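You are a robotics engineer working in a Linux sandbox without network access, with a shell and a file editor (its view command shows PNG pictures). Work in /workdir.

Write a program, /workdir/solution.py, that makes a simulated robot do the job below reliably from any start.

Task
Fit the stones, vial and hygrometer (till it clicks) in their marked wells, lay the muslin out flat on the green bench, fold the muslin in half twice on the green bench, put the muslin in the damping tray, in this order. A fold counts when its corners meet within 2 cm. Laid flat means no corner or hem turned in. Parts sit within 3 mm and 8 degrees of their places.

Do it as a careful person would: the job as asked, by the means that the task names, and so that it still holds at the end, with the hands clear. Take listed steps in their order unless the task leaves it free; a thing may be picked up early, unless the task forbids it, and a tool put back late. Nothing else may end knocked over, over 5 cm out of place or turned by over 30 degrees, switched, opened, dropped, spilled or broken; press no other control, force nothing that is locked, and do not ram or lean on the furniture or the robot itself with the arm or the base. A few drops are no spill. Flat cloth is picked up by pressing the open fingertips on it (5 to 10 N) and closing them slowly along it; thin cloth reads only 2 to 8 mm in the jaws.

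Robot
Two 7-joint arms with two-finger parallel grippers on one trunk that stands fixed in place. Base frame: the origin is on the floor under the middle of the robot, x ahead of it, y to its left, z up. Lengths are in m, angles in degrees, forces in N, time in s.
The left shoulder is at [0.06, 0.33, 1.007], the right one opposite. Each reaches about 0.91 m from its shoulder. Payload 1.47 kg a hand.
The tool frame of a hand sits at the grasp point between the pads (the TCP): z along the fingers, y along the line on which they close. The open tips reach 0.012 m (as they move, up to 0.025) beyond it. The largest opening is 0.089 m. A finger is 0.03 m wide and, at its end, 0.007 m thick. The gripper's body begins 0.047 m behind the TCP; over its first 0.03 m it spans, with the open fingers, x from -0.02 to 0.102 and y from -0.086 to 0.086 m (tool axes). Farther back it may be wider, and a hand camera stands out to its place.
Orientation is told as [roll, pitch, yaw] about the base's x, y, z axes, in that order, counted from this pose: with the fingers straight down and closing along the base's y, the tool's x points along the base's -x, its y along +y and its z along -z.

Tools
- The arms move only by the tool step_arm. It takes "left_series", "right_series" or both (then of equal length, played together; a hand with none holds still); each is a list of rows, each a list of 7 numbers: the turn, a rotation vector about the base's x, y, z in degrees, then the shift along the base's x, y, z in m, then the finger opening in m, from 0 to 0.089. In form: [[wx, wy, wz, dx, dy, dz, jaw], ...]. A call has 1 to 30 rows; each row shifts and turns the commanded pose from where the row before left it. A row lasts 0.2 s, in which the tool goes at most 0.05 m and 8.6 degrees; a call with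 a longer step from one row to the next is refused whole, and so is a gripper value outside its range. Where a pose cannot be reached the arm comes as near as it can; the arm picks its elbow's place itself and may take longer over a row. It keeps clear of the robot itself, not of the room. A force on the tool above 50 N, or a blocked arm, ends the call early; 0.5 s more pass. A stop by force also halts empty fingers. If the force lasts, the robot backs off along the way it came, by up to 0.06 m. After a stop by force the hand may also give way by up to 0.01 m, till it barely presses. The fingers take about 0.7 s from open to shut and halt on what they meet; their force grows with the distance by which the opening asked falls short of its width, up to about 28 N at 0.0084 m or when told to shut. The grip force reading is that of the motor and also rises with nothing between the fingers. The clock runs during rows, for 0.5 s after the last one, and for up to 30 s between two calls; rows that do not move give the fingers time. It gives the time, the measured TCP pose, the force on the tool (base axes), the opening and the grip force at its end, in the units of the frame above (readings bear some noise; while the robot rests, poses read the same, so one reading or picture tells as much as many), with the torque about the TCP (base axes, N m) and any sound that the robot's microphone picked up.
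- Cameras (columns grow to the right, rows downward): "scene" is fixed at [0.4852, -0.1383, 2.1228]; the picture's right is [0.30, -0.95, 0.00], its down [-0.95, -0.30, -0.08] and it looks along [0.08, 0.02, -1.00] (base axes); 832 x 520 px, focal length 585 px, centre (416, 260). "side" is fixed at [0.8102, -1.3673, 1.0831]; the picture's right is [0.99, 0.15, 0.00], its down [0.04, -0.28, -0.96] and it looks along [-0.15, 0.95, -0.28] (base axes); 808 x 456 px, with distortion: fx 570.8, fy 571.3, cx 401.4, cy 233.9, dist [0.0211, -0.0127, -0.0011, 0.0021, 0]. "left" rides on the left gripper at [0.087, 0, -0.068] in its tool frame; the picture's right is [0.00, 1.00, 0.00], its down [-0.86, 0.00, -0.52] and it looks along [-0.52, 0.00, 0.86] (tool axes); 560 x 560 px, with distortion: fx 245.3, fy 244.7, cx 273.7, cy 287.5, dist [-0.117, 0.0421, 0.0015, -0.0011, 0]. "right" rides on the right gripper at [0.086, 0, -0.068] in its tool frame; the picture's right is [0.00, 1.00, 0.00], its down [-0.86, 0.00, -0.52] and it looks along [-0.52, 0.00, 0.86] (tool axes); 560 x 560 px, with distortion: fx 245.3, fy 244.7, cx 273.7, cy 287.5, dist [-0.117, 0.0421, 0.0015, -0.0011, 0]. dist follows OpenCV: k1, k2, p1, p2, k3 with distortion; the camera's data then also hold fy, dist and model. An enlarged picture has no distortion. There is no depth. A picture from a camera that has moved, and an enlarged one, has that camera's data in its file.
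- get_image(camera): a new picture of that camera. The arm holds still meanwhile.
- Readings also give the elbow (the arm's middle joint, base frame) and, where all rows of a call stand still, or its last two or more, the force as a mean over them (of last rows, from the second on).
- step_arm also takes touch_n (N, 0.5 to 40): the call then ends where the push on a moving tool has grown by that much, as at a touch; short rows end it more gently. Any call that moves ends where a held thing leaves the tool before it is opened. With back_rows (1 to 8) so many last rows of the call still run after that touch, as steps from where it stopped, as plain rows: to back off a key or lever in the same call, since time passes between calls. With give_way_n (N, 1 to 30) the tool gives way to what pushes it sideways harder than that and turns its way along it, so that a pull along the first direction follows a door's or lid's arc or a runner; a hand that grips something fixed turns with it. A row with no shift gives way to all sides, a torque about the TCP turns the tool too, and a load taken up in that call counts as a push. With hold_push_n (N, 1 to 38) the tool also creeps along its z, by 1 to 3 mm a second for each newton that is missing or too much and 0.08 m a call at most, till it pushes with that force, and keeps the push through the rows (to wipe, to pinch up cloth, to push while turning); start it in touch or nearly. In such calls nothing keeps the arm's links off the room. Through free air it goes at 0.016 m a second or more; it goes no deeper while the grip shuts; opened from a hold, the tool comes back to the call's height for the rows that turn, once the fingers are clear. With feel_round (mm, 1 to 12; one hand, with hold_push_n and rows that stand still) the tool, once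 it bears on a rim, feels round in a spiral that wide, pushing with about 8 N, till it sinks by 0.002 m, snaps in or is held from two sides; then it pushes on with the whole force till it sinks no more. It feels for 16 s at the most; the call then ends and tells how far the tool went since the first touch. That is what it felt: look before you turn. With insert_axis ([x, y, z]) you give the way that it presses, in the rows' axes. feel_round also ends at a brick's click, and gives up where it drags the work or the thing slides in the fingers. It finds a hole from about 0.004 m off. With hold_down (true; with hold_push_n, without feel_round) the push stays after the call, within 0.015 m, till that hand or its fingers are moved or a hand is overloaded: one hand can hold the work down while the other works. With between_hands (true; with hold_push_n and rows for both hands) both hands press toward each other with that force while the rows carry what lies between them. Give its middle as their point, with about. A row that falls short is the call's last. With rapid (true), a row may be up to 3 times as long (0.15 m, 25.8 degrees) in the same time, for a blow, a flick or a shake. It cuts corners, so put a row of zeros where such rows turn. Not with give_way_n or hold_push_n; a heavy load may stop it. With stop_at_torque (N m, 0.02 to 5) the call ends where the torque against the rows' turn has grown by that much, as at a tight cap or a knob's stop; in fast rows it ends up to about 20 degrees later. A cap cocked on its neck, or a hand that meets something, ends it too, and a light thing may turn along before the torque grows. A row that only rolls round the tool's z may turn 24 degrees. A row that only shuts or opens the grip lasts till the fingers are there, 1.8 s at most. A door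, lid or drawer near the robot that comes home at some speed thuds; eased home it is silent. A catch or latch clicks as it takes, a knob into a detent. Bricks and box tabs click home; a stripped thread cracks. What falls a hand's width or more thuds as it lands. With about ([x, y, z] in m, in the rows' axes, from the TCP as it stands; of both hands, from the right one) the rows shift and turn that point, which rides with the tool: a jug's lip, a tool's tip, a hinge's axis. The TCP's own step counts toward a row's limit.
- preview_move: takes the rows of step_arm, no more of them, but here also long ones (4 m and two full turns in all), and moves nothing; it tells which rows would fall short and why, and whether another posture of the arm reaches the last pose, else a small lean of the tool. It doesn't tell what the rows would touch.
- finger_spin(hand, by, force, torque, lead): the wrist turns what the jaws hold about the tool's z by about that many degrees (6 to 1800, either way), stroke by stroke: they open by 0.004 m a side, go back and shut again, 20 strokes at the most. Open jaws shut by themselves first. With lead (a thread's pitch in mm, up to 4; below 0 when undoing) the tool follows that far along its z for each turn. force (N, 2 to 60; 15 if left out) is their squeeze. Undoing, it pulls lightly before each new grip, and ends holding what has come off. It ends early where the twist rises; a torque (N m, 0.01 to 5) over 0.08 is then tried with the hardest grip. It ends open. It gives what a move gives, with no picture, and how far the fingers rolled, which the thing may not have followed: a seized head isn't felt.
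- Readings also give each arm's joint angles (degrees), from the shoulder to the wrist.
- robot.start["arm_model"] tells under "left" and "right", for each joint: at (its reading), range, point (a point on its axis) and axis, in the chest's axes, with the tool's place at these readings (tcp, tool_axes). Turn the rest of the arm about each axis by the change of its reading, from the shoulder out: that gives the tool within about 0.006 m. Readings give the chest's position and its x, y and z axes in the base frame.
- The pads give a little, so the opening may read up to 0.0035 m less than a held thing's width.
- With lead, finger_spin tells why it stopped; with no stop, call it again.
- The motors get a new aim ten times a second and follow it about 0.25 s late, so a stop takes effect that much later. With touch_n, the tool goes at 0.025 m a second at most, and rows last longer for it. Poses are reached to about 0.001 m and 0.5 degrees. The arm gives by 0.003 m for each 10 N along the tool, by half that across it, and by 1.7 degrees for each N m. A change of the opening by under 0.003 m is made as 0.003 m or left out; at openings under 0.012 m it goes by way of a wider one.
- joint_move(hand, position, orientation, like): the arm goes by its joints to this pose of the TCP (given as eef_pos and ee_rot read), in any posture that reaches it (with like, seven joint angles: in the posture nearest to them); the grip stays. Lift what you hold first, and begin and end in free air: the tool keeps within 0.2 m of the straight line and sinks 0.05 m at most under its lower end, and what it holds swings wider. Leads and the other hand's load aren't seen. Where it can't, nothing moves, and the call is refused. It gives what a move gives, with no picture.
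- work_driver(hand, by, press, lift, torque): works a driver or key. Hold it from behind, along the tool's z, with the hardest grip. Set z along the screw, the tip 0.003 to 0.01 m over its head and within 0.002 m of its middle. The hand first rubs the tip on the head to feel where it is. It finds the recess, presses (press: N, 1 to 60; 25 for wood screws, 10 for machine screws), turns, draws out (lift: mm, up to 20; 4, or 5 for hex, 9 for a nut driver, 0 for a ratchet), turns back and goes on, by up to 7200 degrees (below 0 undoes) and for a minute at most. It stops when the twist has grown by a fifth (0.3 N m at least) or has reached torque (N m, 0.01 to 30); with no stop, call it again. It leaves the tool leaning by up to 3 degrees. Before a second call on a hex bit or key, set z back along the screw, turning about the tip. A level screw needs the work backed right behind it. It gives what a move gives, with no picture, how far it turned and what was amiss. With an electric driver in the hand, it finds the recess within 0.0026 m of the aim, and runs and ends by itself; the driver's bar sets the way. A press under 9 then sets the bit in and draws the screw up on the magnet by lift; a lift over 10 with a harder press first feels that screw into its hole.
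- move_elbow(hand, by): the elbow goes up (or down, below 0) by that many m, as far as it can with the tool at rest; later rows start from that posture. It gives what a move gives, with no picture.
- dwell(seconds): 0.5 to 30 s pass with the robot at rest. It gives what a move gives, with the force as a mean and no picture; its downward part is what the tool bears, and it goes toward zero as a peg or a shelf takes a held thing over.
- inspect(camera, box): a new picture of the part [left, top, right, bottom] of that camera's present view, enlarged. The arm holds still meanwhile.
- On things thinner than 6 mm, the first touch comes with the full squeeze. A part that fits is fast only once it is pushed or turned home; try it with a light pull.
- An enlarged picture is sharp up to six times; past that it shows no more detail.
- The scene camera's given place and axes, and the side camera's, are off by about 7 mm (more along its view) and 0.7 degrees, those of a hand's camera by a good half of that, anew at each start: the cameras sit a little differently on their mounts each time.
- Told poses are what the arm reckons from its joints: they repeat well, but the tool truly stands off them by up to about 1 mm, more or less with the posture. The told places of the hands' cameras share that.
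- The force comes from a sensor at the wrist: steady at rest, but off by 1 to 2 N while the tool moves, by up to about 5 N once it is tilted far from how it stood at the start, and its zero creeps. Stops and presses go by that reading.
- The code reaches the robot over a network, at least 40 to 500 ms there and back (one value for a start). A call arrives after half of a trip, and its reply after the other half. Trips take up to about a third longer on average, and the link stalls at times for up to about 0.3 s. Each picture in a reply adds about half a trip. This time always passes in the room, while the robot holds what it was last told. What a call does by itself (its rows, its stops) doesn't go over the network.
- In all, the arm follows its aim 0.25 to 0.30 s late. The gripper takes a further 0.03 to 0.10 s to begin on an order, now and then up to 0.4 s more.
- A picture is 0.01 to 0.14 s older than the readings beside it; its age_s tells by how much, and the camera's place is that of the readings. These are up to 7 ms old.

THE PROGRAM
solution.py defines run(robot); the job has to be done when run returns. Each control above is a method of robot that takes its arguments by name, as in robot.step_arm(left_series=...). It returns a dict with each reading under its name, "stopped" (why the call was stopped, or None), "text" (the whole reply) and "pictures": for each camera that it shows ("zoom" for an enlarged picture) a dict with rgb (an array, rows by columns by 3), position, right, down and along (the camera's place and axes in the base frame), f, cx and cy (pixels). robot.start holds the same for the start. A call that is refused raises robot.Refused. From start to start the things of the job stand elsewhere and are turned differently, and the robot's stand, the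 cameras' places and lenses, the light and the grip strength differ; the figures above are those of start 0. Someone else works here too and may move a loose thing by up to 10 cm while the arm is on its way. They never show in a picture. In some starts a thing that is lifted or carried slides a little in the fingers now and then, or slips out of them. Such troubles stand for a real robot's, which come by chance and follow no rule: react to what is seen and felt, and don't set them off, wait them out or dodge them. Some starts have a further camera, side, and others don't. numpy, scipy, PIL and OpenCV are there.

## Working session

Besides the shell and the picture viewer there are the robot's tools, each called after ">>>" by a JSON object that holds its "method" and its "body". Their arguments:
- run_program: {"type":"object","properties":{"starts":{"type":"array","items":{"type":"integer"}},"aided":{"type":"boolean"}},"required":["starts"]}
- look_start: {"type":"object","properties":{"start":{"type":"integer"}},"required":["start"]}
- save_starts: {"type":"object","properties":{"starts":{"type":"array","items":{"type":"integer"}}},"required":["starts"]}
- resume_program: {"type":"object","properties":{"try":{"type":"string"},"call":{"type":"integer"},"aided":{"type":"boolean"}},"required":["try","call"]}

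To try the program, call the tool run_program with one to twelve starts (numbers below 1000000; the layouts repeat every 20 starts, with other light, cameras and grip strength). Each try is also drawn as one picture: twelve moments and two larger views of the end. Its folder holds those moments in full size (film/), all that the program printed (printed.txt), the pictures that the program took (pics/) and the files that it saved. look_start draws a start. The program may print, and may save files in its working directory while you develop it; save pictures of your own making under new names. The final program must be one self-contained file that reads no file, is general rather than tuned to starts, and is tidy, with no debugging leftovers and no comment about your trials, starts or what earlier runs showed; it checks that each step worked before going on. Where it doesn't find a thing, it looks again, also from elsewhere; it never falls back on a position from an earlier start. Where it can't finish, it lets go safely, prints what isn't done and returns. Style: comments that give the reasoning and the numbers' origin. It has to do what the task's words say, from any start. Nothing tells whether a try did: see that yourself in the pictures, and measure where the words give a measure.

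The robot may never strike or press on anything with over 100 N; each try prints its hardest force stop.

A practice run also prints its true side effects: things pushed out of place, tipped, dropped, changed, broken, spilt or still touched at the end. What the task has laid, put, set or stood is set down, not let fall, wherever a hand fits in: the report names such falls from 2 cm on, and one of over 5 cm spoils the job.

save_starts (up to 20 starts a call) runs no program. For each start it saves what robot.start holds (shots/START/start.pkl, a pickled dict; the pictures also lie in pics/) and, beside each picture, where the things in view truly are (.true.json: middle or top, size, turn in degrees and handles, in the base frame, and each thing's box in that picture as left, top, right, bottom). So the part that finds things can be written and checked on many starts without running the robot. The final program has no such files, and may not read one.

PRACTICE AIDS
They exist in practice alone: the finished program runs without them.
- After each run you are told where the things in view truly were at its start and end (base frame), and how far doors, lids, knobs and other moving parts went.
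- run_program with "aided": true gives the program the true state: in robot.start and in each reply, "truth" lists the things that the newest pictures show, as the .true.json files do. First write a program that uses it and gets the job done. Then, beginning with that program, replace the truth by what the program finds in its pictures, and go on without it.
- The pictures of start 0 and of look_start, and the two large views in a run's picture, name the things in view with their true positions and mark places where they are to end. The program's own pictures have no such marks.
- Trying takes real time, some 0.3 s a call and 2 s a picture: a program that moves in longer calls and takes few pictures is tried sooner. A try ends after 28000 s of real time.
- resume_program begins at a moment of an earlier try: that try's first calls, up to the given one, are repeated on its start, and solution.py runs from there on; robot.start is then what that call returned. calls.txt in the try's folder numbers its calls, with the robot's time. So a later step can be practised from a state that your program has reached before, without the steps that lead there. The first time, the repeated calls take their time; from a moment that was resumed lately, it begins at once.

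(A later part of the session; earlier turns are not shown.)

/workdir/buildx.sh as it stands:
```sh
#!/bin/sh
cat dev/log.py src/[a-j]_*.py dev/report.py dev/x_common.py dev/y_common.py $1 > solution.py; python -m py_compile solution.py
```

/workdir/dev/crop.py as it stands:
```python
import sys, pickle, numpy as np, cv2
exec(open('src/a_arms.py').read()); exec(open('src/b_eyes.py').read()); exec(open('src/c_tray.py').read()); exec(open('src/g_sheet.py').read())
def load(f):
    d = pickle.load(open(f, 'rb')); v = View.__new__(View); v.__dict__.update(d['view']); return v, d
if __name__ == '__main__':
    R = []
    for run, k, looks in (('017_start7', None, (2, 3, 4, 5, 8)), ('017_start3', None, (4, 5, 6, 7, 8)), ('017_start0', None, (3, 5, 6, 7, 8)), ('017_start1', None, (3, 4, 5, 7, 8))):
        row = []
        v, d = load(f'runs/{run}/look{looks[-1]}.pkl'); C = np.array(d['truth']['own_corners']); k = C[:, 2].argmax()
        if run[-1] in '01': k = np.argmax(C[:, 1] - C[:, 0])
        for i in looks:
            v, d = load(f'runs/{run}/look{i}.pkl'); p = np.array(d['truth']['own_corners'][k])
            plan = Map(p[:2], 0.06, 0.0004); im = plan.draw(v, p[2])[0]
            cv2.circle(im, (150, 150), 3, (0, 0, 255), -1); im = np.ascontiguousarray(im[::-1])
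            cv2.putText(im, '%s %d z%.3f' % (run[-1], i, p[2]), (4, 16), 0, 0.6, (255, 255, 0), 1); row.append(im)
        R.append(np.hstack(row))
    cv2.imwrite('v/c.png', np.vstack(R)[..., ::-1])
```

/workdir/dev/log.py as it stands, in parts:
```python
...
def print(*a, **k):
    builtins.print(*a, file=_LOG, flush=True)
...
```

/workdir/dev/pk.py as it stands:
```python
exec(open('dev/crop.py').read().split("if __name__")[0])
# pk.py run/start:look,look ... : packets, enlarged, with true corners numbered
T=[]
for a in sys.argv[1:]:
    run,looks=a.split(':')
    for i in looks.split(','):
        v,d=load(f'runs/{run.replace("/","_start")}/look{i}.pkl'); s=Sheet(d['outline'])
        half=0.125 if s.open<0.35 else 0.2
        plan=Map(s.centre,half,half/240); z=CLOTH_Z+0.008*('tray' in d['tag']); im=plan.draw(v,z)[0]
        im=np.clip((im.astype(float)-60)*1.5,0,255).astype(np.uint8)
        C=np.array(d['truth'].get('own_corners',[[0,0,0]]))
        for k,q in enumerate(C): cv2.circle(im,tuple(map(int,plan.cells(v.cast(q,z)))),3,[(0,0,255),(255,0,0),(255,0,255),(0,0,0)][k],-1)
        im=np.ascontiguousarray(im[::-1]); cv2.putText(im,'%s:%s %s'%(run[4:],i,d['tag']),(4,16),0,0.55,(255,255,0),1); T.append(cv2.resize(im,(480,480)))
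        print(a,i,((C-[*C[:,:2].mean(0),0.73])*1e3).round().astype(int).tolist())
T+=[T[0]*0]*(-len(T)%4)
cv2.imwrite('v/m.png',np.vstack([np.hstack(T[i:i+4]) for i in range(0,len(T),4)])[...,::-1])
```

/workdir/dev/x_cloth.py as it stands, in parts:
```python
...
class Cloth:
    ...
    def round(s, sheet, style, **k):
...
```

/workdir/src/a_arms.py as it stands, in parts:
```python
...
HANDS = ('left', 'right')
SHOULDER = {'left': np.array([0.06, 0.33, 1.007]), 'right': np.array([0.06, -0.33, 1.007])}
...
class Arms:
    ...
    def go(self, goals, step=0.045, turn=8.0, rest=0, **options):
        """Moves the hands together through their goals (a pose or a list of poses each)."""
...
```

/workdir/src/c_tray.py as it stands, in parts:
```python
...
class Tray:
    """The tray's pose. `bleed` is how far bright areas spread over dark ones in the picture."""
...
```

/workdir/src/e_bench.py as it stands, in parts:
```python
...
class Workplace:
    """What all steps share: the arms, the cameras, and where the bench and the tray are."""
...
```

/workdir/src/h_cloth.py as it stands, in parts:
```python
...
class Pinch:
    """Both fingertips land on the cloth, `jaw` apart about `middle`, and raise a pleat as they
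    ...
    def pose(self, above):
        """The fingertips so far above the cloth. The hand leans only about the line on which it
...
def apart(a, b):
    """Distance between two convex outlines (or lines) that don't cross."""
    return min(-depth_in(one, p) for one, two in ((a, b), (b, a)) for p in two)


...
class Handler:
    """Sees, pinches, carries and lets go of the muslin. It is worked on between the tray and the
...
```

>>> {"method": "run_program", "body": {"starts": [364,365,366,367,368,369,370,371,372,373,374,375], "aided": true}}

```text
start 364: the program ran to its end; ended at 1432 s after 632 calls; force stops 0; side effects: none; picture: runs/055_start364/film.png
truly, at the start (base frame, m): damping tray middle [0.398, -0.531, 0.745], turned -9.0 degrees; clay stone middle [0.327, -0.631, 0.749], turned 171.0 degrees; clay stone middle [0.338, -0.564, 0.749], turned 171.0 degrees; clay stone middle [0.348, -0.497, 0.749], turned 171.0 degrees; water vial middle [0.453, -0.539, 0.774], turned 171.0 degrees; hygrometer middle [0.438, -0.638, 0.748], turned -9.0 degrees; muslin middle [0.543, 0.252, 0.755], its own corners [[0.557, 0.299, 0.731], [0.63, 0.301, 0.748], [0.492, 0.199, 0.755], [0.406, 0.273, 0.731]], 15% lying open; green bench top [0.63, -0.23, 0.73], turned -90.0 degrees; damper top [0.392, -0.573, 0.737], turned -9.0 degrees
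truly, at the end (base frame, m): damping tray middle [0.398, -0.531, 0.745], turned -9.0 degrees; clay stone middle [0.41, -0.401, 0.749], turned 171.0 degrees; clay stone middle [0.366, -0.394, 0.749], turned 171.0 degrees; clay stone middle [0.324, -0.387, 0.749], turned 171.0 degrees; water vial middle [0.452, -0.406, 0.774], turned 171.0 degrees; hygrometer middle [0.505, -0.414, 0.748], turned -9.0 degrees; muslin middle [0.583, 0.028, 0.732], its own corners [[0.412, 0.203, 0.738], [0.411, -0.131, 0.731], [0.756, -0.145, 0.732], [0.762, 0.184, 0.736]], 97% lying open; green bench top [0.63, -0.23, 0.73], turned -90.0 degrees; damper top [0.392, -0.573, 0.737], turned -9.0 degrees

start 365: the program ran to its end; ended at 1478 s after 730 calls; force stops 0; side effects: none; picture: runs/055_start365/film.png
truly, at the start (base frame, m): damping tray middle [0.411, -0.387, 0.745], turned -176.0 degrees; clay stone middle [0.459, -0.274, 0.749], turned 4.0 degrees; clay stone middle [0.463, -0.342, 0.749], turned 4.0 degrees; clay stone middle [0.467, -0.41, 0.749], turned 4.0 degrees; water vial middle [0.356, -0.391, 0.774], turned 4.0 degrees; hygrometer middle [0.35, -0.291, 0.748], turned -176.0 degrees; muslin middle [0.573, 0.356, 0.751], its own corners [[0.574, 0.389, 0.734], [0.631, 0.44, 0.75], [0.501, 0.337, 0.741], [0.445, 0.294, 0.732]], 19% lying open; green bench top [0.58, -0.13, 0.73], turned -90.0 degrees; damper top [0.408, -0.344, 0.737], turned -176.0 degrees
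truly, at the end (base frame, m): damping tray middle [0.411, -0.387, 0.745], turned -176.0 degrees; clay stone middle [0.427, -0.518, 0.749], turned 4.0 degrees; clay stone middle [0.471, -0.515, 0.749], turned 4.0 degrees; clay stone middle [0.514, -0.512, 0.749], turned 4.0 degrees; water vial middle [0.384, -0.52, 0.774], turned 3.0 degrees; hygrometer middle [0.331, -0.523, 0.748], turned -176.0 degrees; muslin middle [0.406, -0.344, 0.74], its own corners [[0.484, -0.255, 0.744], [0.475, -0.255, 0.747], [0.479, -0.256, 0.738], [0.484, -0.265, 0.745]], 26% lying open; green bench top [0.58, -0.13, 0.73], turned -90.0 degrees; damper top [0.408, -0.344, 0.737], turned -176.0 degrees

start 366: the program ran to its end; ended at 903 s after 507 calls; force stops 0; side effects: none; picture: runs/055_start366/film.png
truly, at the start (base frame, m): damping tray middle [0.469, -0.233, 0.745], turned -89.0 degrees; clay stone middle [0.358, -0.18, 0.749], turned 91.0 degrees; clay stone middle [0.426, -0.178, 0.749], turned 91.0 degrees; clay stone middle [0.493, -0.177, 0.749], turned 91.0 degrees; water vial middle [0.47, -0.288, 0.774], turned 91.0 degrees; hygrometer middle [0.37, -0.29, 0.748], turned -89.0 degrees; muslin middle [0.619, 0.326, 0.752], its own corners [[0.662, 0.345, 0.731], [0.721, 0.341, 0.749], [0.565, 0.32, 0.745], [0.517, 0.315, 0.731]], 18% lying open; green bench top [0.68, -0.08, 0.73], turned -90.0 degrees; damper top [0.426, -0.233, 0.737], turned -89.0 degrees
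truly, at the end (base frame, m): damping tray middle [0.469, -0.233, 0.745], turned -89.0 degrees; clay stone middle [0.6, -0.221, 0.749], turned 91.0 degrees; clay stone middle [0.599, -0.178, 0.749], turned 91.0 degrees; clay stone middle [0.597, -0.134, 0.749], turned 88.0 degrees; water vial middle [0.601, -0.264, 0.774], turned 82.0 degrees; hygrometer middle [0.601, -0.318, 0.748], turned -89.0 degrees; muslin middle [0.42, -0.23, 0.74], its own corners [[0.492, -0.138, 0.742], [0.486, -0.14, 0.742], [0.484, -0.132, 0.738], [0.494, -0.138, 0.742]], 26% lying open; green bench top [0.68, -0.08, 0.73], turned -90.0 degrees; damper top [0.426, -0.233, 0.737], turned -89.0 degrees

start 367: the program ran to its end; ended at 1426 s after 755 calls; force stops 0; side effects: none; picture: runs/055_start367/film.png
truly, at the start (base frame, m): damping tray middle [0.39, -0.42, 0.745], turned 163.0 degrees; clay stone middle [0.475, -0.331, 0.749], turned -17.0 degrees; clay stone middle [0.455, -0.396, 0.749], turned -17.0 degrees; clay stone middle [0.435, -0.461, 0.749], turned -17.0 degrees; water vial middle [0.337, -0.404, 0.774], turned -17.0 degrees; hygrometer middle [0.367, -0.308, 0.748], turned 163.0 degrees; muslin middle [0.6, 0.27, 0.755], its own corners [[0.639, 0.279, 0.731], [0.686, 0.296, 0.753], [0.534, 0.265, 0.779], [0.457, 0.288, 0.731]], 16% lying open; green bench top [0.58, -0.18, 0.73], turned -90.0 degrees; damper top [0.403, -0.379, 0.737], turned 163.0 degrees
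truly, at the end (base frame, m): damping tray middle [0.39, -0.42, 0.745], turned 163.0 degrees; clay stone middle [0.358, -0.547, 0.749], turned -17.0 degrees; clay stone middle [0.4, -0.561, 0.749], turned -17.0 degrees; clay stone middle [0.443, -0.574, 0.749], turned -17.0 degrees; water vial middle [0.317, -0.535, 0.774], turned -17.0 degrees; hygrometer middle [0.267, -0.519, 0.748], turned 163.0 degrees; muslin middle [0.569, 0.094, 0.732], its own corners [[0.747, 0.259, 0.731], [0.745, -0.071, 0.731], [0.394, -0.07, 0.731], [0.395, 0.262, 0.735]], 98% lying open; green bench top [0.58, -0.18, 0.73], turned -90.0 degrees; damper top [0.403, -0.379, 0.737], turned 163.0 degrees; filter flannel middle [0.675, -0.653, 0.75], its own corners [[0.663, -0.658, 0.731], [0.598, -0.74, 0.74], [0.628, -0.741, 0.771], [0.797, -0.591, 0.731]], 26% lying open

start 368: the program ran to its end; ended at 1406 s after 783 calls; force stops 0; side effects: none; picture: runs/055_start368/film.png
truly, at the start (base frame, m): damping tray middle [0.374, -0.465, 0.745], turned 19.0 degrees; clay stone middle [0.358, -0.587, 0.749], turned -161.0 degrees; clay stone middle [0.336, -0.523, 0.749], turned -161.0 degrees; clay stone middle [0.313, -0.459, 0.749], turned -161.0 degrees; water vial middle [0.426, -0.447, 0.774], turned -161.0 degrees; hygrometer middle [0.459, -0.541, 0.748], turned 19.0 degrees; muslin middle [0.589, 0.273, 0.752], its own corners [[0.59, 0.324, 0.731], [0.661, 0.332, 0.752], [0.565, 0.206, 0.731], [0.438, 0.266, 0.737]], 18% lying open; green bench top [0.58, -0.18, 0.73], turned -90.0 degrees; damper top [0.388, -0.506, 0.737], turned 19.0 degrees; filter flannel middle [0.675, -0.653, 0.75], its own corners [[0.663, -0.658, 0.731],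 [0.598, -0.74, 0.74], [0.628, -0.741, 0.771], [0.797, -0.591, 0.731]], 26% lying open
truly, at the end (base frame, m): damping tray middle [0.374, -0.465, 0.745], turned 19.0 degrees; clay stone middle [0.323, -0.345, 0.749], turned -161.0 degrees; clay stone middle [0.282, -0.359, 0.749], turned -161.0 degrees; clay stone middle [0.24, -0.374, 0.749], turned -161.0 degrees; water vial middle [0.363, -0.33, 0.774], turned -161.0 degrees; hygrometer middle [0.414, -0.313, 0.748], turned 19.0 degrees; muslin middle [0.586, 0.101, 0.732], its own corners [[0.418, 0.276, 0.732], [0.75, 0.279, 0.737], [0.756, -0.068, 0.732], [0.432, -0.07, 0.731]], 97% lying open; green bench top [0.58, -0.18, 0.73], turned -90.0 degrees; damper top [0.388, -0.506, 0.737], turned 19.0 degrees

start 369: the program ran to its end; ended at 585 s after 328 calls; force stops 0; side effects: none; picture: runs/055_start369/film.png
truly, at the start (base frame, m): damping tray middle [0.467, -0.307, 0.745], turned 57.0 degrees; clay stone middle [0.531, -0.412, 0.749], turned -123.0 degrees; clay stone middle [0.473, -0.375, 0.749], turned -123.0 degrees; clay stone middle [0.416, -0.339, 0.749], turned -123.0 degrees; water vial middle [0.497, -0.26, 0.774], turned -123.0 degrees; hygrometer middle [0.581, -0.314, 0.748], turned 57.0 degrees; muslin middle [0.578, 0.359, 0.75], its own corners [[0.61, 0.372, 0.731], [0.69, 0.347, 0.747], [0.519, 0.392, 0.748], [0.473, 0.418, 0.731]], 20% lying open; green bench top [0.63, -0.13, 0.73], turned -90.0 degrees; damper top [0.504, -0.33, 0.737], turned 57.0 degrees
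truly, at the end (base frame, m): damping tray middle [0.468, -0.307, 0.745], turned 57.0 degrees; clay stone middle [0.353, -0.243, 0.749], turned -123.0 degrees; clay stone middle [0.33, -0.28, 0.749], turned -123.0 degrees; clay stone middle [0.306, -0.317, 0.749], turned -122.0 degrees; water vial middle [0.376, -0.207, 0.774], turned -123.0 degrees; hygrometer middle [0.405, -0.162, 0.748], turned 57.0 degrees; muslin middle [0.487, -0.332, 0.739], its own corners [[0.442, -0.222, 0.741], [0.44, -0.228, 0.743], [0.442, -0.228, 0.738], [0.444, -0.223, 0.74]], 26% lying open; green bench top [0.63, -0.13, 0.73], turned -90.0 degrees; damper top [0.504, -0.33, 0.737], turned 57.0 degrees

start 370: the program ran to its end; ended at 698 s after 388 calls; force stops 0; side effects: none; picture: runs/055_start370/film.png
truly, at the start (base frame, m): damping tray middle [0.421, -0.522, 0.745], turned 7.0 degrees; clay stone middle [0.379, -0.637, 0.749], turned -173.0 degrees; clay stone middle [0.371, -0.57, 0.749], turned -173.0 degrees; clay stone middle [0.363, -0.502, 0.749], turned -173.0 degrees; water vial middle [0.476, -0.515, 0.774], turned -173.0 degrees; hygrometer middle [0.487, -0.615, 0.748], turned 7.0 degrees; muslin middle [0.532, 0.191, 0.753], its own corners [[0.534, 0.229, 0.732], [0.619, 0.226, 0.74], [0.502, 0.145, 0.765], [0.386, 0.171, 0.733]], 17% lying open; green bench top [0.58, -0.23, 0.73], turned -90.0 degrees; damper top [0.426, -0.564, 0.737], turned 7.0 degrees
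truly, at the end (base frame, m): damping tray middle [0.421, -0.522, 0.745], turned 7.0 degrees; clay stone middle [0.399, -0.392, 0.749], turned -173.0 degrees; clay stone middle [0.354, -0.398, 0.749], turned -173.0 degrees; clay stone middle [0.31, -0.403, 0.749], turned -173.0 degrees; water vial middle [0.44, -0.387, 0.774], turned -173.0 degrees; hygrometer middle [0.493, -0.381, 0.748], turned 6.0 degrees; muslin middle [0.432, -0.569, 0.74], its own corners [[0.513, -0.489, 0.738], [0.515, -0.495, 0.738], [0.515, -0.486, 0.745], [0.5, -0.489, 0.754]], 26% lying open; green bench top [0.58, -0.23, 0.73], turned -90.0 degrees; damper top [0.426, -0.564, 0.737], turned 7.0 degrees

start 371: the program ran to its end; ended at 1414 s after 666 calls; force stops 0; side effects: none; picture: runs/055_start371/film.png
truly, at the start (base frame, m): damping tray middle [0.342, -0.477, 0.745], turned -172.0 degrees; clay stone middle [0.382, -0.361, 0.749], turned 8.0 degrees; clay stone middle [0.391, -0.428, 0.749], turned 8.0 degrees; clay stone middle [0.4, -0.495, 0.749], turned 8.0 degrees; water vial middle [0.287, -0.484, 0.774], turned 8.0 degrees; hygrometer middle [0.274, -0.385, 0.748], turned -172.0 degrees; muslin middle [0.562, 0.201, 0.75], its own corners [[0.598, 0.223, 0.731], [0.677, 0.185, 0.739], [0.484, 0.231, 0.757], [0.438, 0.257, 0.731]], 22% lying open; green bench top [0.58, -0.23, 0.73], turned -90.0 degrees; damper top [0.336, -0.434, 0.737], turned -172.0 degrees
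truly, at the end (base frame, m): damping tray middle [0.342, -0.477, 0.745], turned -172.0 degrees; clay stone middle [0.368, -0.606, 0.749], turned 8.0 degrees; clay stone middle [0.411, -0.6, 0.749], turned 15.0 degrees; clay stone middle [0.455, -0.594, 0.749], turned 8.0 degrees; water vial middle [0.324, -0.612, 0.774], turned 8.0 degrees; hygrometer middle [0.272, -0.619, 0.748], turned -172.0 degrees; muslin middle [0.654, 0.037, 0.736], its own corners [[0.522, -0.141, 0.732], [0.508, 0.183, 0.741], [0.685, 0.186, 0.737], [0.7, -0.1, 0.75]], 67% lying open; green bench top [0.58, -0.23, 0.73], turned -90.0 degrees; damper top [0.336, -0.434, 0.737], turned -172.0 degrees

start 372: the program ran to its end; ended at 695 s after 404 calls; force stops 0; side effects: none; picture: runs/055_start372/film.png
truly, at the start (base frame, m): damping tray middle [0.431, -0.475, 0.745], turned -1.0 degrees; clay stone middle [0.374, -0.583, 0.749], turned 179.0 degrees; clay stone middle [0.375, -0.515, 0.749], turned 179.0 degrees; clay stone middle [0.377, -0.447, 0.749], turned 179.0 degrees; water vial middle [0.486, -0.476, 0.774], turned 179.0 degrees; hygrometer middle [0.484, -0.576, 0.748], turned -1.0 degrees; muslin middle [0.507, 0.242, 0.751], its own corners [[0.534, 0.263, 0.731], [0.602, 0.261, 0.751], [0.459, 0.203, 0.755], [0.366, 0.22, 0.732]], 18% lying open; green bench top [0.58, -0.18, 0.73], turned -90.0 degrees; damper top [0.43, -0.518, 0.737], turned -1.0 degrees
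truly, at the end (base frame, m): damping tray middle [0.431, -0.475, 0.745], turned -1.0 degrees; clay stone middle [0.427, -0.344, 0.749], turned 179.0 degrees; clay stone middle [0.383, -0.343, 0.749], turned 179.0 degrees; clay stone middle [0.338, -0.342, 0.749], turned 178.0 degrees; water vial middle [0.469, -0.345, 0.774], turned 179.0 degrees; hygrometer middle [0.523, -0.346, 0.748], turned -1.0 degrees; muslin middle [0.431, -0.503, 0.74], its own corners [[0.509, -0.416, 0.738], [0.513, -0.419, 0.739], [0.512, -0.415, 0.742], [0.505, -0.419, 0.742]], 26% lying open; green bench top [0.58, -0.18, 0.73], turned -90.0 degrees; damper top [0.43, -0.518, 0.737], turned -1.0 degrees

start 373: the program ran to its end; ended at 1417 s after 743 calls; force stops 0; side effects: none; picture: runs/055_start373/film.png
truly, at the start (base frame, m): damping tray middle [0.435, -0.273, 0.745], turned -164.0 degrees; clay stone middle [0.457, -0.152, 0.749], turned 16.0 degrees; clay stone middle [0.476, -0.217, 0.749], turned 16.0 degrees; clay stone middle [0.495, -0.283, 0.749], turned 16.0 degrees; water vial middle [0.382, -0.289, 0.774], turned 16.0 degrees; hygrometer middle [0.354, -0.193, 0.748], turned -164.0 degrees; muslin middle [0.633, 0.373, 0.752], its own corners [[0.651, 0.393, 0.731], [0.721, 0.415, 0.756], [0.578, 0.352, 0.787], [0.493, 0.357, 0.731]], 16% lying open; green bench top [0.63, -0.13, 0.73], turned -90.0 degrees; damper top [0.423, -0.232, 0.737], turned -164.0 degrees
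truly, at the end (base frame, m): damping tray middle [0.435, -0.273, 0.745], turned -164.0 degrees; clay stone middle [0.479, -0.396, 0.749], turned 16.0 degrees; clay stone middle [0.521, -0.384, 0.749], turned 16.0 degrees; clay stone middle [0.564, -0.372, 0.749], turned 16.0 degrees; water vial middle [0.437, -0.408, 0.774], turned 16.0 degrees; hygrometer middle [0.387, -0.424, 0.748], turned -164.0 degrees; muslin middle [0.696, 0.212, 0.738], its own corners [[0.734, -0.009, 0.75], [0.618, 0.189, 0.754], [0.77, 0.333, 0.731], [0.559, 0.226, 0.75]], 44% lying open; green bench top [0.63, -0.13, 0.73], turned -90.0 degrees; damper top [0.423, -0.232, 0.737], turned -164.0 degrees

start 374: the program ran to its end; ended at 1412 s after 721 calls; force stops 0; side effects: none; picture: runs/055_start374/film.png
truly, at the start (base frame, m): damping tray middle [0.369, -0.479, 0.745], turned -168.0 degrees; clay stone middle [0.399, -0.36, 0.749], turned 12.0 degrees; clay stone middle [0.414, -0.426, 0.749], turned 12.0 degrees; clay stone middle [0.428, -0.493, 0.749], turned 12.0 degrees; water vial middle [0.315, -0.491, 0.774], turned 12.0 degrees; hygrometer middle [0.294, -0.393, 0.748], turned -168.0 degrees; muslin middle [0.623, 0.28, 0.749], its own corners [[0.653, 0.292, 0.731], [0.725, 0.307, 0.743], [0.57, 0.294, 0.754], [0.515, 0.328, 0.731]], 20% lying open; green bench top [0.58, -0.23, 0.73], turned -90.0 degrees; damper top [0.36, -0.437, 0.737], turned -168.0 degrees
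truly, at the end (base frame, m): damping tray middle [0.369, -0.479, 0.745], turned -168.0 degrees; clay stone middle [0.405, -0.606, 0.749], turned 12.0 degrees; clay stone middle [0.449, -0.596, 0.749], turned 12.0 degrees; clay stone middle [0.491, -0.586, 0.749], turned 12.0 degrees; water vial middle [0.363, -0.615, 0.774], turned 12.0 degrees; hygrometer middle [0.311, -0.626, 0.748], turned -167.0 degrees; muslin middle [0.643, 0.012, 0.734], its own corners [[0.556, -0.074, 0.731], [0.462, 0.096, 0.749], [0.756, 0.182, 0.731], [0.682, -0.082, 0.731]], 69% lying open; green bench top [0.58, -0.23, 0.73], turned -90.0 degrees; damper top [0.36, -0.437, 0.737], turned -168.0 degrees; packing nest middle [0.7, -0.215, 0.563], turned 90.0 degrees; cork tip stand middle [0.735, 0.025, 0.568], turned 90.0 degrees

start 375: the program ran to its end; ended at 1263 s after 751 calls; force stops 0; side effects: none; picture: runs/055_start375/film.png
truly, at the start (base frame, m): damping tray middle [0.499, -0.283, 0.745], turned 99.0 degrees; clay stone middle [0.616, -0.32, 0.749], turned -81.0 degrees; clay stone middle [0.549, -0.331, 0.749], turned -81.0 degrees; clay stone middle [0.482, -0.342, 0.749], turned -81.0 degrees; water vial middle [0.49, -0.229, 0.774], turned -81.0 degrees; hygrometer middle [0.589, -0.213, 0.748], turned 99.0 degrees; muslin middle [0.613, 0.293, 0.752], its own corners [[0.632, 0.317, 0.731], [0.703, 0.342, 0.756], [0.551, 0.276, 0.775], [0.476, 0.233, 0.731]], 18% lying open; green bench top [0.63, -0.13, 0.73], turned -90.0 degrees; damper top [0.541, -0.276, 0.737], turned 99.0 degrees
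truly, at the end (base frame, m): damping tray middle [0.499, -0.283, 0.745], turned 99.0 degrees; clay stone middle [0.372, -0.312, 0.749], turned -81.0 degrees; clay stone middle [0.378, -0.356, 0.749], turned -81.0 degrees; clay stone middle [0.385, -0.399, 0.749], turned -81.0 degrees; water vial middle [0.364, -0.269, 0.774], turned -81.0 degrees; hygrometer middle [0.356, -0.217, 0.748], turned 99.0 degrees; muslin middle [0.543, -0.271, 0.74], its own corners [[0.614, -0.176, 0.74], [0.607, -0.175, 0.741], [0.61, -0.179, 0.738], [0.616, -0.182, 0.74]], 26% lying open; green bench top [0.63, -0.13, 0.73], turned -90.0 degrees; damper top [0.541, -0.276, 0.737], turned 99.0 degrees
```

```bash
cd /workdir; python dev/layers.py '055*' | cut -c1-130; for d in runs/055*; do echo "== $d"; grep -aE "fold2|tray t|excess|DRAWN|inside|LOST|Error" $d/log.txt | sed 's/LOOK //; s/ size / s/; s/ gaps / g/; s/ skew / k/; s/, /,/g; s/ dent / d/; s/ z / z/; s/ true \[/ T[/' | tr '\n' ';' | cut -c1-900; echo; done
```

```text
055_start364 13 strip top-bottom dx L,R / outward L,R [15, 1, -11, 10]     z [1, 1, 1, 3]         flat far,near width [330, 334]  
055_start364 20 strip top-bottom dx L,R / outward L,R [7, -1, -6, 2]       z [2, 1, 1, 7]         flat far,near width [333, 333]  
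            packet bo bi ti to  x [-24, -1, 1, -10]    y [15, 2, -2, 10]      z [1, 1, 1, 7]         spread 30
055_start365 11 strip top-bottom dx L,R / outward L,R [1, 2, -4, -5]       z [8, 1, 1, 1]         flat far,near width [338, 355]  
055_start365 34 strip top-bottom dx L,R / outward L,R [3, 1, 4, -7]        z [10, 1, 1, 3]        flat far,near width [352, 351]  
            packet bo bi ti to  x [-9, -1, 1, -7]      y [5, -5, 5, 6]        z [1, 7, 5, 9]         spread 14
055_start366 19 strip top-bottom dx L,R / outward L,R [2, -1, 2, -4]       z [6, 1, 1, 2]         flat far,near width [351, 353]  
            packet bo bi ti to  x [-12, -1, 1, -4]     y [7, -2, 2, 1]        z [1, 3, 5, 6]         spread 15
055_start367 7 strip top-bottom dx L,R / outward L,R [-1, 1, 3, -4]       z [11, 1, 1, 1]        flat far,near width [353, 353]   
            packet bo bi ti to  x [-5, 0, 0, -3]       y [0, -4, 4, 5]        z [1, 1, 1, 3]         spread 10
055_start367 27 strip top-bottom dx L,R / outward L,R [-17, -1, -1, -2]    z [5, 1, 1, 5]         flat far,near width [336, 333]  
055_start368 21 strip top-bottom dx L,R / outward L,R [4, 0, -10, 1]       z [1, 1, 1, 6]         flat far,near width [319, 333]  
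055_start369 7 strip top-bottom dx L,R / outward L,R [2, -1, 0, -6]       z [7, 1, 1, 4]         flat far,near width [345, 354]   
            packet bo bi ti to  x [-7, 0, 0, -6]       y [0, -2, 2, 2]        z [1, 2, 3, 6]         spread 8
055_start370 13 strip top-bottom dx L,R / outward L,R [1, 0, 7, -14]       z [10, 1, 5, 14]       flat far,near width [339, 350]  
            packet bo bi ti to  x [-7, 0, 0, -11]      y [4, -5, 5, 6]        z [1, 1, 7, 16]        spread 22
055_start371 26 strip top-bottom dx L,R / outward L,R [-2, -3, 5, -10]     z [10, 1, 2, 8]        flat far,near width [346, 353]  
055_start372 11 strip top-bottom dx L,R / outward L,R [1, -1, 2, -5]       z [2, 1, 2, 3]         flat far,near width [351, 354]  
            packet bo bi ti to  x [-10, -1, 1, -4]     y [3, -2, 2, 0]        z [1, 1, 5, 5]         spread 12
055_start373 7 strip top-bottom dx L,R / outward L,R [0, -2, 4, -9]       z [5, 3, 1, 2]         flat far,near width [326, 334]   
055_start373 28 strip top-bottom dx L,R / outward L,R [0, 2, -27, 12]      z [13, 1, 1, 1]        flat far,near width [315, 330]  
055_start374 34 strip top-bottom dx L,R / outward L,R [13, -2, 6, -6]      z [9, 1, 1, 12]        flat far,near width [332, 328]  
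055_start375 7 strip top-bottom dx L,R / outward L,R [4, 11, 13, -20]     z [2, 1, 4, 1]         flat far,near width [327, 333]   
055_start375 21 strip top-bottom dx L,R / outward L,R [2, 1, 4, -2]        z [6, 1, 1, 1]         flat far,near width [354, 350]  
            packet bo bi ti to  x [-8, 0, 0, -6]       y [3, -3, 3, 6]        z [1, 3, 3, 5]         spread 11
strip median [2, 0, 2, -5]        mad [2, 1, 3, 3]        
packet median x [-8, 0, 0, -6]       y [3, -3, 3, 5]        sd [5, 1, 1, 3]         [4, 2, 2, 3]        
== runs/055_start364
   excess [[6.0,8.0],[1.0,17.0]];   excess [[3.0,4.0],[1.0,13.0]];DRAWN placed [2,2,1,2] 0.0598 0.0028;DRAWN drawn [21,22,17,20] 0.0283 0.0028;DRAWN shut [28,38,35,43] 0.0028 0.0028;21 fold2 t1176 a0.27 0.27 s[174,182,183,181] g[5,3,13,0] k[1,9,34,1] d1 z7 T[4,13,16,17,26,30];   excess [[8.0,6.0],[16.0,5.0]];

== runs/055_start365
   excess [[1.0,4.0],[2.0,0.0]];12 fold2 t651 a0.48 0.48 s[165,169,328,353] g[1,11,9,0] k[3,6,2,1] d7 z8 T[4,8,342,346,346,350];   excess [[2.0,4.0],[3.0,5.0]];DRAWN placed [3,4,1,1] 0.0595 0.0031;DRAWN drawn [23,25,20,21] 0.0273 0.0031;DRAWN shut [35,41,32,31] 0.0039 0.0031;35 fold2 t1433 a0.27 0.26 s[171,173,180,184] g[1,5,1,3] k[1,6,1,0] d1 z9 T[8,9,11,11,13,14];   excess [[5.0,4.0],[7.0,7.0]];36 tray t1476 a0.24 0.26 s[159,168,169,182] g[1,5,1,5] k[6,2,1,3] d2 z17 T[8,9,10,10,12,14];   inside 0.017;   excess [[-7.0,-7.0],[3.0,5.0]];

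== runs/055_start366
   excess [[4.0,4.0],[2.0,7.0]];DRAWN placed [4,5,1,1] 0.0596 0.0024;DRAWN drawn [25,26,20,21] 0.0276 0.0024;DRAWN shut [32,36,37,37] 0.0032 0.0024;20 fold2 t861 a0.26 0.26 s[169,173,181,180] g[2,1,2,0] k[0,3,4,4] d1 z6 T[5,5,6,11,14,15];   excess [[4.0,4.0],[7.0,4.0]];21 tray t902 a0.25 0.26 s[158,173,168,183] g[3,2,7,2] k[11,1,5,2] d1 z12 T[2,6,8,9,11,12];   inside 0.007;   excess [[-7.0,-8.0],[7.0,7.0]];

== runs/055_start367
   excess [[4.0,6.0],[6.0,5.0]];DRAWN placed [5,5,1,1] 0.0601 0.0025;DRAWN drawn [27,28,22,21] 0.0276 0.0025;DRAWN shut [39,40,32,29] 0.0037 0.0025;8 fold2 t479 a0.27 0.26 s[172,175,181,182] g[2,7,2,3] k[1,7,0,1] d1 z3 T[4,6,6,7,8,10];   excess [[7.0,5.0],[10.0,6.0]];9 tray t520 a0.18 0.2 s[215,81,226,111] g[11,52,0,0] k[90,90,45,90] d34 z10 T[4,8,8,17,18,21];   inside 0.025;   excess [[50.0,49.0],[-85.0,-65.0]];   excess [[3.0,6.0],[-1.0,8.0]];DRAWN placed [5,6,0,0] 0.0601 0.0028;DRAWN drawn [25,24,10,10] 0.0279 0.0028;28 fold2 t1166 a0.48 0.48 s[177,178,333,308] g[9,0,1,6] k[2,1,2,12] d6 z5 T[3,14,303,303,305,306];

== runs/055_start368
   excess [[4.0,8.0],[-11.0,5.0]];

== runs/055_start369
   excess [[3.0,7.0],[6.0,6.0]];DRAWN placed [5,5,1,2] 0.06 0.0025;DRAWN drawn [27,27,21,21] 0.0276 0.0025;DRAWN shut [33,34,38,36] 0.0036 0.0025;8 fold2 t540 a0.27 0.26 s[170,174,180,183] g[1,5,2,2] k[2,3,2,0] d2 z6 T[4,5,7,7,8,8];   excess [[4.0,3.0],[9.0,7.0]];9 tray t583 a0.25 0.26 s[161,168,167,184] g[6,1,3,0] k[1,4,2,1] d2 z13 T[2,5,6,7,7,7];   inside -0.005;   excess [[-5.0,-10.0],[2.0,8.0]];

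== runs/055_start370
   excess [[2.0,2.0],[5.0,8.0]];DRAWN placed [4,4,4,4] 0.0595 0.0025;DRAWN drawn [26,28,27,26] 0.0275 0.0025;DRAWN shut [30,34,40,39] 0.0035 0.0025;14 fold2 t657 a0.27 0.27 s[169,177,182,186] g[0,12,3,5] k[3,31,5,1] d1 z16 T[9,11,12,14,16,22];   excess [[3.0,5.0],[12.0,10.0]];15 tray t697 a0.25 0.26 s[160,174,168,179] g[4,6,5,5] k[13,14,3,1] d2 z24 T[6,8,11,18,21,23];   inside 0.013;   excess [[-5.0,-8.0],[9.0,3.0]];

== runs/055_start371
   excess [[1.0,-1.0],[5.0,7.0]];DRAWN placed [4,6,1,1] 0.0605 0.0024;DRAWN drawn [25,27,20,20] 0.0281 0.0024;27 fold2 t1173 a0.50 0.5 s[168,169,357,340] g[19,0,1,8] k[42,2,7,0] d4 z8 T[7,14,323,324,334,335];

== runs/055_start372
   excess [[2.0,5.0],[5.0,2.0]];DRAWN placed [2,3,2,3] 0.06 0.0023;DRAWN drawn [26,27,24,24] 0.0281 0.0023;DRAWN shut [34,36,38,38] 0.0032 0.0023;12 fold2 t653 a0.26 0.26 s[170,170,179,181] g[2,2,1,1] k[0,1,0,7] d1 z5 T[5,5,6,9,11,12];   excess [[5.0,3.0],[5.0,5.0]];13 tray t693 a0.24 0.26 s[159,167,170,179] g[1,2,1,4] k[6,4,4,3] d2 z12 T[5,5,5,6,8,9];   inside 0.011;   excess [[-6.0,-7.0],[2.0,3.0]];

== runs/055_start373
   excess [[-1.0,6.0],[2.0,12.0]];DRAWN placed [3,3,2,1] 0.0596 0.0024;DRAWN drawn [20,21,13,13] 0.0284 0.0024;DRAWN shut [36,38,19,23] 0.0028 0.0024;8 fold2 t524 a0.27 0.27 s[167,186,179,189] g[2,0,26,0] k[2,1,33,9] d3 z3 T[8,11,19,25,32,43];   excess [[1.0,2.0],[20.0,13.0]];   excess [[-8.0,6.0],[11.0,20.0]];

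== runs/055_start374
   excess [[2.0,7.0],[3.0,9.0]];DRAWN placed [7,6,1,1] 0.0598 0.0027;DRAWN drawn [25,25,16,16] 0.0275 0.0027;35 fold2 t1158 a0.48 0.47 s[179,181,331,303] g[11,0,10,10] k[2,1,22,5] d6 z11 T[12,18,284,289,291,297];

== runs/055_start375
   excess [[1.0,19.0],[2.0,8.0]];   excess [[3.0,6.0],[4.0,4.0]];DRAWN placed [4,4,1,2] 0.0601 0.0023;DRAWN drawn [26,27,20,21] 0.0277 0.0023;DRAWN shut [36,39,34,36] 0.0031 0.0023;22 fold2 t1222 a0.27 0.27 s[170,174,179,187] g[2,5,5,4] k[0,2,6,1] d1 z5 T[5,7,7,8,10,11];   excess [[4.0,3.0],[9.0,10.0]];23 tray t1261 a0.25 0.26 s[158,171,169,183] g[4,6,4,6] k[9,1,1,3] d2 z11 T[5,6,6,7,7,11];   inside 0.023;   excess [[-7.0,-8.0],[5.0,6.0]];
```

```bash
cd /workdir; python - <<'EOF'
from PIL import Image
ims = [Image.open(f'runs/055_start{n}/ridge.png') for n in (367, 371, 374, 373, 364, 369)]
m = Image.new('RGB', (1250, 750))
m.paste(ims[0], (0, 0)); m.paste(ims[1], (0, 250)); m.paste(ims[2], (500, 250)); m.paste(ims[3], (0, 500)); m.paste(ims[4].crop((250,0,750,250)), (750, 500))
m.save('v/m.png')
EOF
for n in 365 367 371 374; do echo $n; grep -a -B3 -A2 -E "DRAWN drawn|12 fold2" runs/055_start$n/log.txt | grep -aE "widths|STOP|TEXT" | cut -c1-150 | tail -3; done; grep -a -A6 "^LOOK 8 fold2" runs/055_start367/log.txt | cut -c1-170
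```

```text
365
   TEXT ['stops so far: 1']
   TEXT ['stops so far: 1']
   TEXT ['stops so far: 1']
367
   widths [0.0037] [[0.518, 0.098]] [180]
   widths [0.0028] [[0.432, 0.098]] [181]
   widths [0.0019] [[0.528, 0.101]] [181]
371
   widths [0.0024] [[0.432, 0.042]] [180]
   widths [0.0091] [[0.519, 0.043]] [180]
374
   widths [0.0027] [[0.434, 0.047]] [181]
   widths [0.002] [[0.531, 0.049]] [181]
LOOK 8 fold2 t479 a0.27 0.26 size [172, 175, 181, 182] gaps [2, 7, 2, 3] skew [1, 7, 0, 1] dent 1 z 3 true [4, 6, 6, 7, 8, 10]
   excess [[7.0, 5.0], [10.0, 6.0]]
   fit 205 0.95 0.22
   shift right [-3.  2.] 0.99
   widths [0.004] [[0.428, 0.038]] [136]
   fit 200 0.96 0.24
LOOK 9 tray t520 a0.18 0.2 size [215, 81, 226, 111] gaps [11, 52, 0, 0] skew [90, 90, 45, 90] dent 34 z 10 true [4, 8, 8, 17, 18, 21]
```

View /workdir/v/m.png

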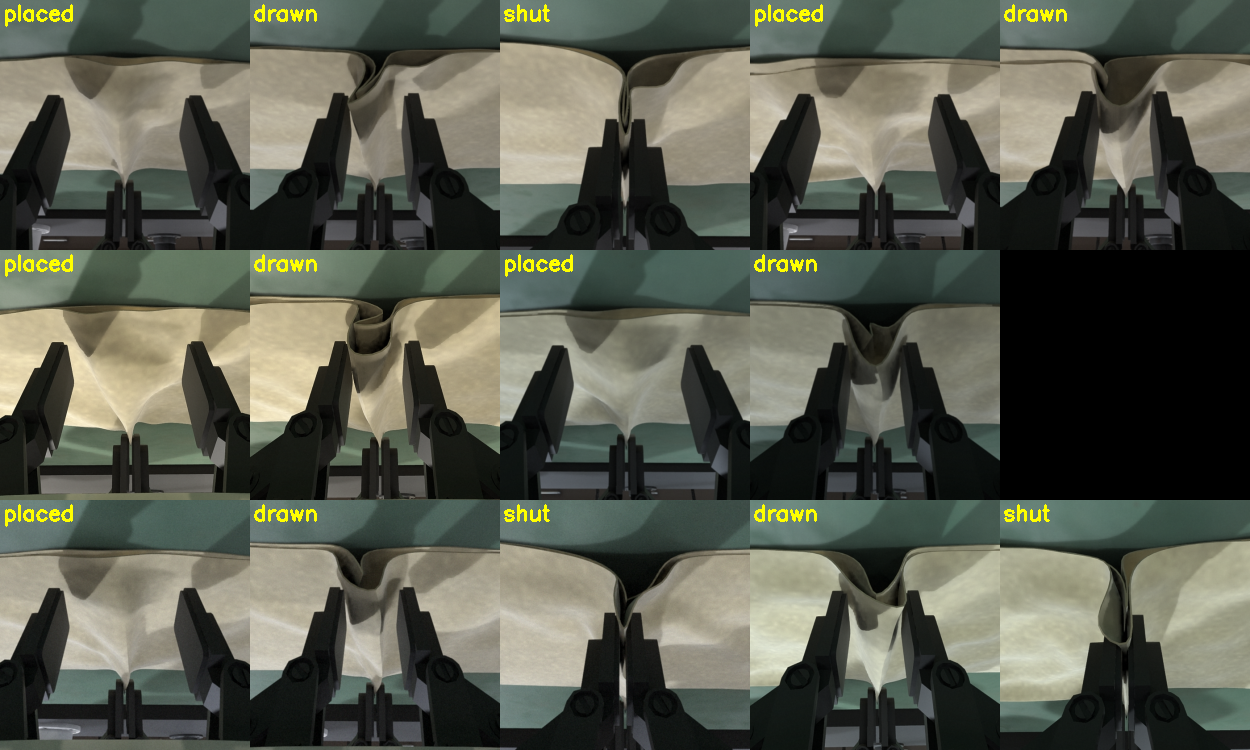

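```bash
cd /workdir; python dev/pk.py 055/367:8,9 055/370:14,15 >/dev/null 2>&1; python -c "
from PIL import Image
a=Image.open('v/m.png'); print(a.size); a.thumbnail((1100,600)); a.save('v/m.png')"
cat > dev/zz.py <<'EOF'
def run(robot):
    import traceback
    try:
        place = Workplace(robot); arms = place.arms
        place.bench = np.array([[0.19, -0.77], [0.97, -0.77], [0.97, 0.41], [0.19, 0.41]]); place.tray = Tray(0.39, -0.52, 0)
        handler = Handler(place)
        cases = [[(0.74, 0.15), (0.36, 0.15)], [(0.72, 0.10), (0.35, 0.10)], [(0.74, 0.03), (0.35, 0.05)], [(0.70, 0.18), (0.38, 0.12)]][int(arms.reply['left_joint angles'][0] * 10) % 1]
        for x, y in ((0.745, 0.10), (0.67, 0.10), (0.745, 0.155), (0.67, 0.155), (0.745, 0.03), (0.70, 0.19)):
            for lean in (0, 15):
                pinches = [Pinch('left', (x, y), (0, 1), 0.045, draw=False), Pinch('right', (x - 0.317, y), (0, 1), 0.045, draw=False, lean=(lean, 0))]
                for p in pinches:
                    p.yaw = 180; p.floor = 0.80
                t0 = arms.reply['time']
                stopped = arms.go({p.hand: [p.pose(0.1), p.pose(0.0)] for p in pinches}, step=0.048)
                rows = {p.hand + '_series': [[0, 0, 0, 0, 0, -0.035, 0.045]] * 2 for p in pinches}
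                text = robot.preview_move(**rows)['text']
                print('CASE', x, y, lean, stopped, [(1e3 * (arms.pose(h).p - arms.cmd[h].p)).round().tolist() for h in HANDS], [p.pose(0).lean.round().tolist() for p in pinches], 'apart %.3f' % apart(*(np.array([SHOULDER[p.hand][:2], p.pleat]) for p in pinches)), text[:300].replace('\n', ' '))
    except Exception:
        print(traceback.format_exc())
EOF
./buildx.sh dev/zz.py
```

```text
(1920, 480)
```

View /workdir/v/m.png

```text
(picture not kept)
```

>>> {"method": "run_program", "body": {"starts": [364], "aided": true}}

```text
start 364: the program ran to its end; ended at 40 s after 24 calls; force stops 0; side effects: none; picture: runs/056_start364/film.png
truly, at the start (base frame, m): damping tray middle [0.398, -0.531, 0.745], turned -9.0 degrees; clay stone middle [0.327, -0.631, 0.749], turned 171.0 degrees; clay stone middle [0.338, -0.564, 0.749], turned 171.0 degrees; clay stone middle [0.348, -0.497, 0.749], turned 171.0 degrees; water vial middle [0.453, -0.539, 0.774], turned 171.0 degrees; hygrometer middle [0.438, -0.638, 0.748], turned -9.0 degrees; muslin middle [0.543, 0.252, 0.755], its own corners [[0.557, 0.299, 0.731], [0.63, 0.301, 0.748], [0.492, 0.199, 0.755], [0.406, 0.273, 0.731]], 15% lying open; green bench top [0.63, -0.23, 0.73], turned -90.0 degrees; damper top [0.392, -0.573, 0.737], turned -9.0 degrees
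truly, at the end (base frame, m): damping tray middle [0.398, -0.531, 0.745], turned -9.0 degrees; clay stone middle [0.327, -0.631, 0.749], turned 171.0 degrees; clay stone middle [0.338, -0.564, 0.749], turned 171.0 degrees; clay stone middle [0.348, -0.497, 0.749], turned 171.0 degrees; water vial middle [0.453, -0.539, 0.774], turned 171.0 degrees; hygrometer middle [0.438, -0.638, 0.748], turned -9.0 degrees; muslin middle [0.543, 0.252, 0.755], its own corners [[0.557, 0.299, 0.731], [0.63, 0.301, 0.748], [0.492, 0.199, 0.755], [0.406, 0.273, 0.731]], 15% lying open; green bench top [0.63, -0.23, 0.73], turned -90.0 degrees; damper top [0.392, -0.573, 0.737], turned -9.0 degrees
```

```bash
cd /workdir; cut -c1-330 runs/056*/log.txt
```

```text
band -0.274 0.39 middle 0.058 near 0.3
CASE 0.745 0.1 0 None [[-1.0, 1.0, 1.0], [-0.0, -1.0, -0.0]] [[5.0, 0.0], [0.0, 0.0]] apart 0.101 every row is in reach
CASE 0.745 0.1 15 None [[-2.0, 2.0, -1.0], [-1.0, -1.0, -1.0]] [[5.0, 0.0], [15.0, 0.0]] apart 0.101 every row is in reach
CASE 0.67 0.1 0 None [[0.0, 1.0, 2.0], [-1.0, -1.0, -0.0]] [[0.0, 0.0], [0.0, 0.0]] apart 0.112 every row is in reach
CASE 0.67 0.1 15 None [[-1.0, 1.0, 2.0], [-0.0, -1.0, -0.0]] [[0.0, 0.0], [15.0, 0.0]] apart 0.112 every row is in reach
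CASE 0.745 0.155 0 None [[-1.0, 0.0, 2.0], [0.0, -1.0, 0.0]] [[2.0, 0.0], [0.0, 0.0]] apart 0.078 every row is in reach
CASE 0.745 0.155 15 None [[-1.0, 1.0, 1.0], [-1.0, -1.0, 1.0]] [[2.0, 0.0], [15.0, 0.0]] apart 0.078 every row is in reach
CASE 0.67 0.155 0 None [[-1.0, 1.0, 1.0], [-0.0, -1.0, 1.0]] [[0.0, 0.0], [0.0, 0.0]] apart 0.087 every row is in reach
CASE 0.67 0.155 15 None [[-1.0, 1.0, 1.0], [-0.0, -1.0, 1.0]] [[0.0, 0.0], [15.0, 0.0]] apart 0.087 every row is in reach
CASE 0.745 0.03 0 None [[-1.0, 1.0, 0.0], [-0.0, -1.0, 1.0]] [[12.0, 0.0], [0.0, 0.0]] apart 0.127 every row is in reach
CASE 0.745 0.03 15 None [[-0.0, 1.0, 2.0], [-1.0, -1.0, 1.0]] [[12.0, 0.0], [15.0, 0.0]] apart 0.127 every row is in reach
CASE 0.7 0.19 0 None [[-1.0, 1.0, 1.0], [-1.0, 0.0, 0.0]] [[0.0, 0.0], [0.0, 0.0]] apart 0.068 every row is in reach
CASE 0.7 0.19 15 None [[-1.0, 1.0, 1.0], [1.0, -1.0, 1.0]] [[0.0, 0.0], [15.0, 0.0]] apart 0.068 every row is in reach
```

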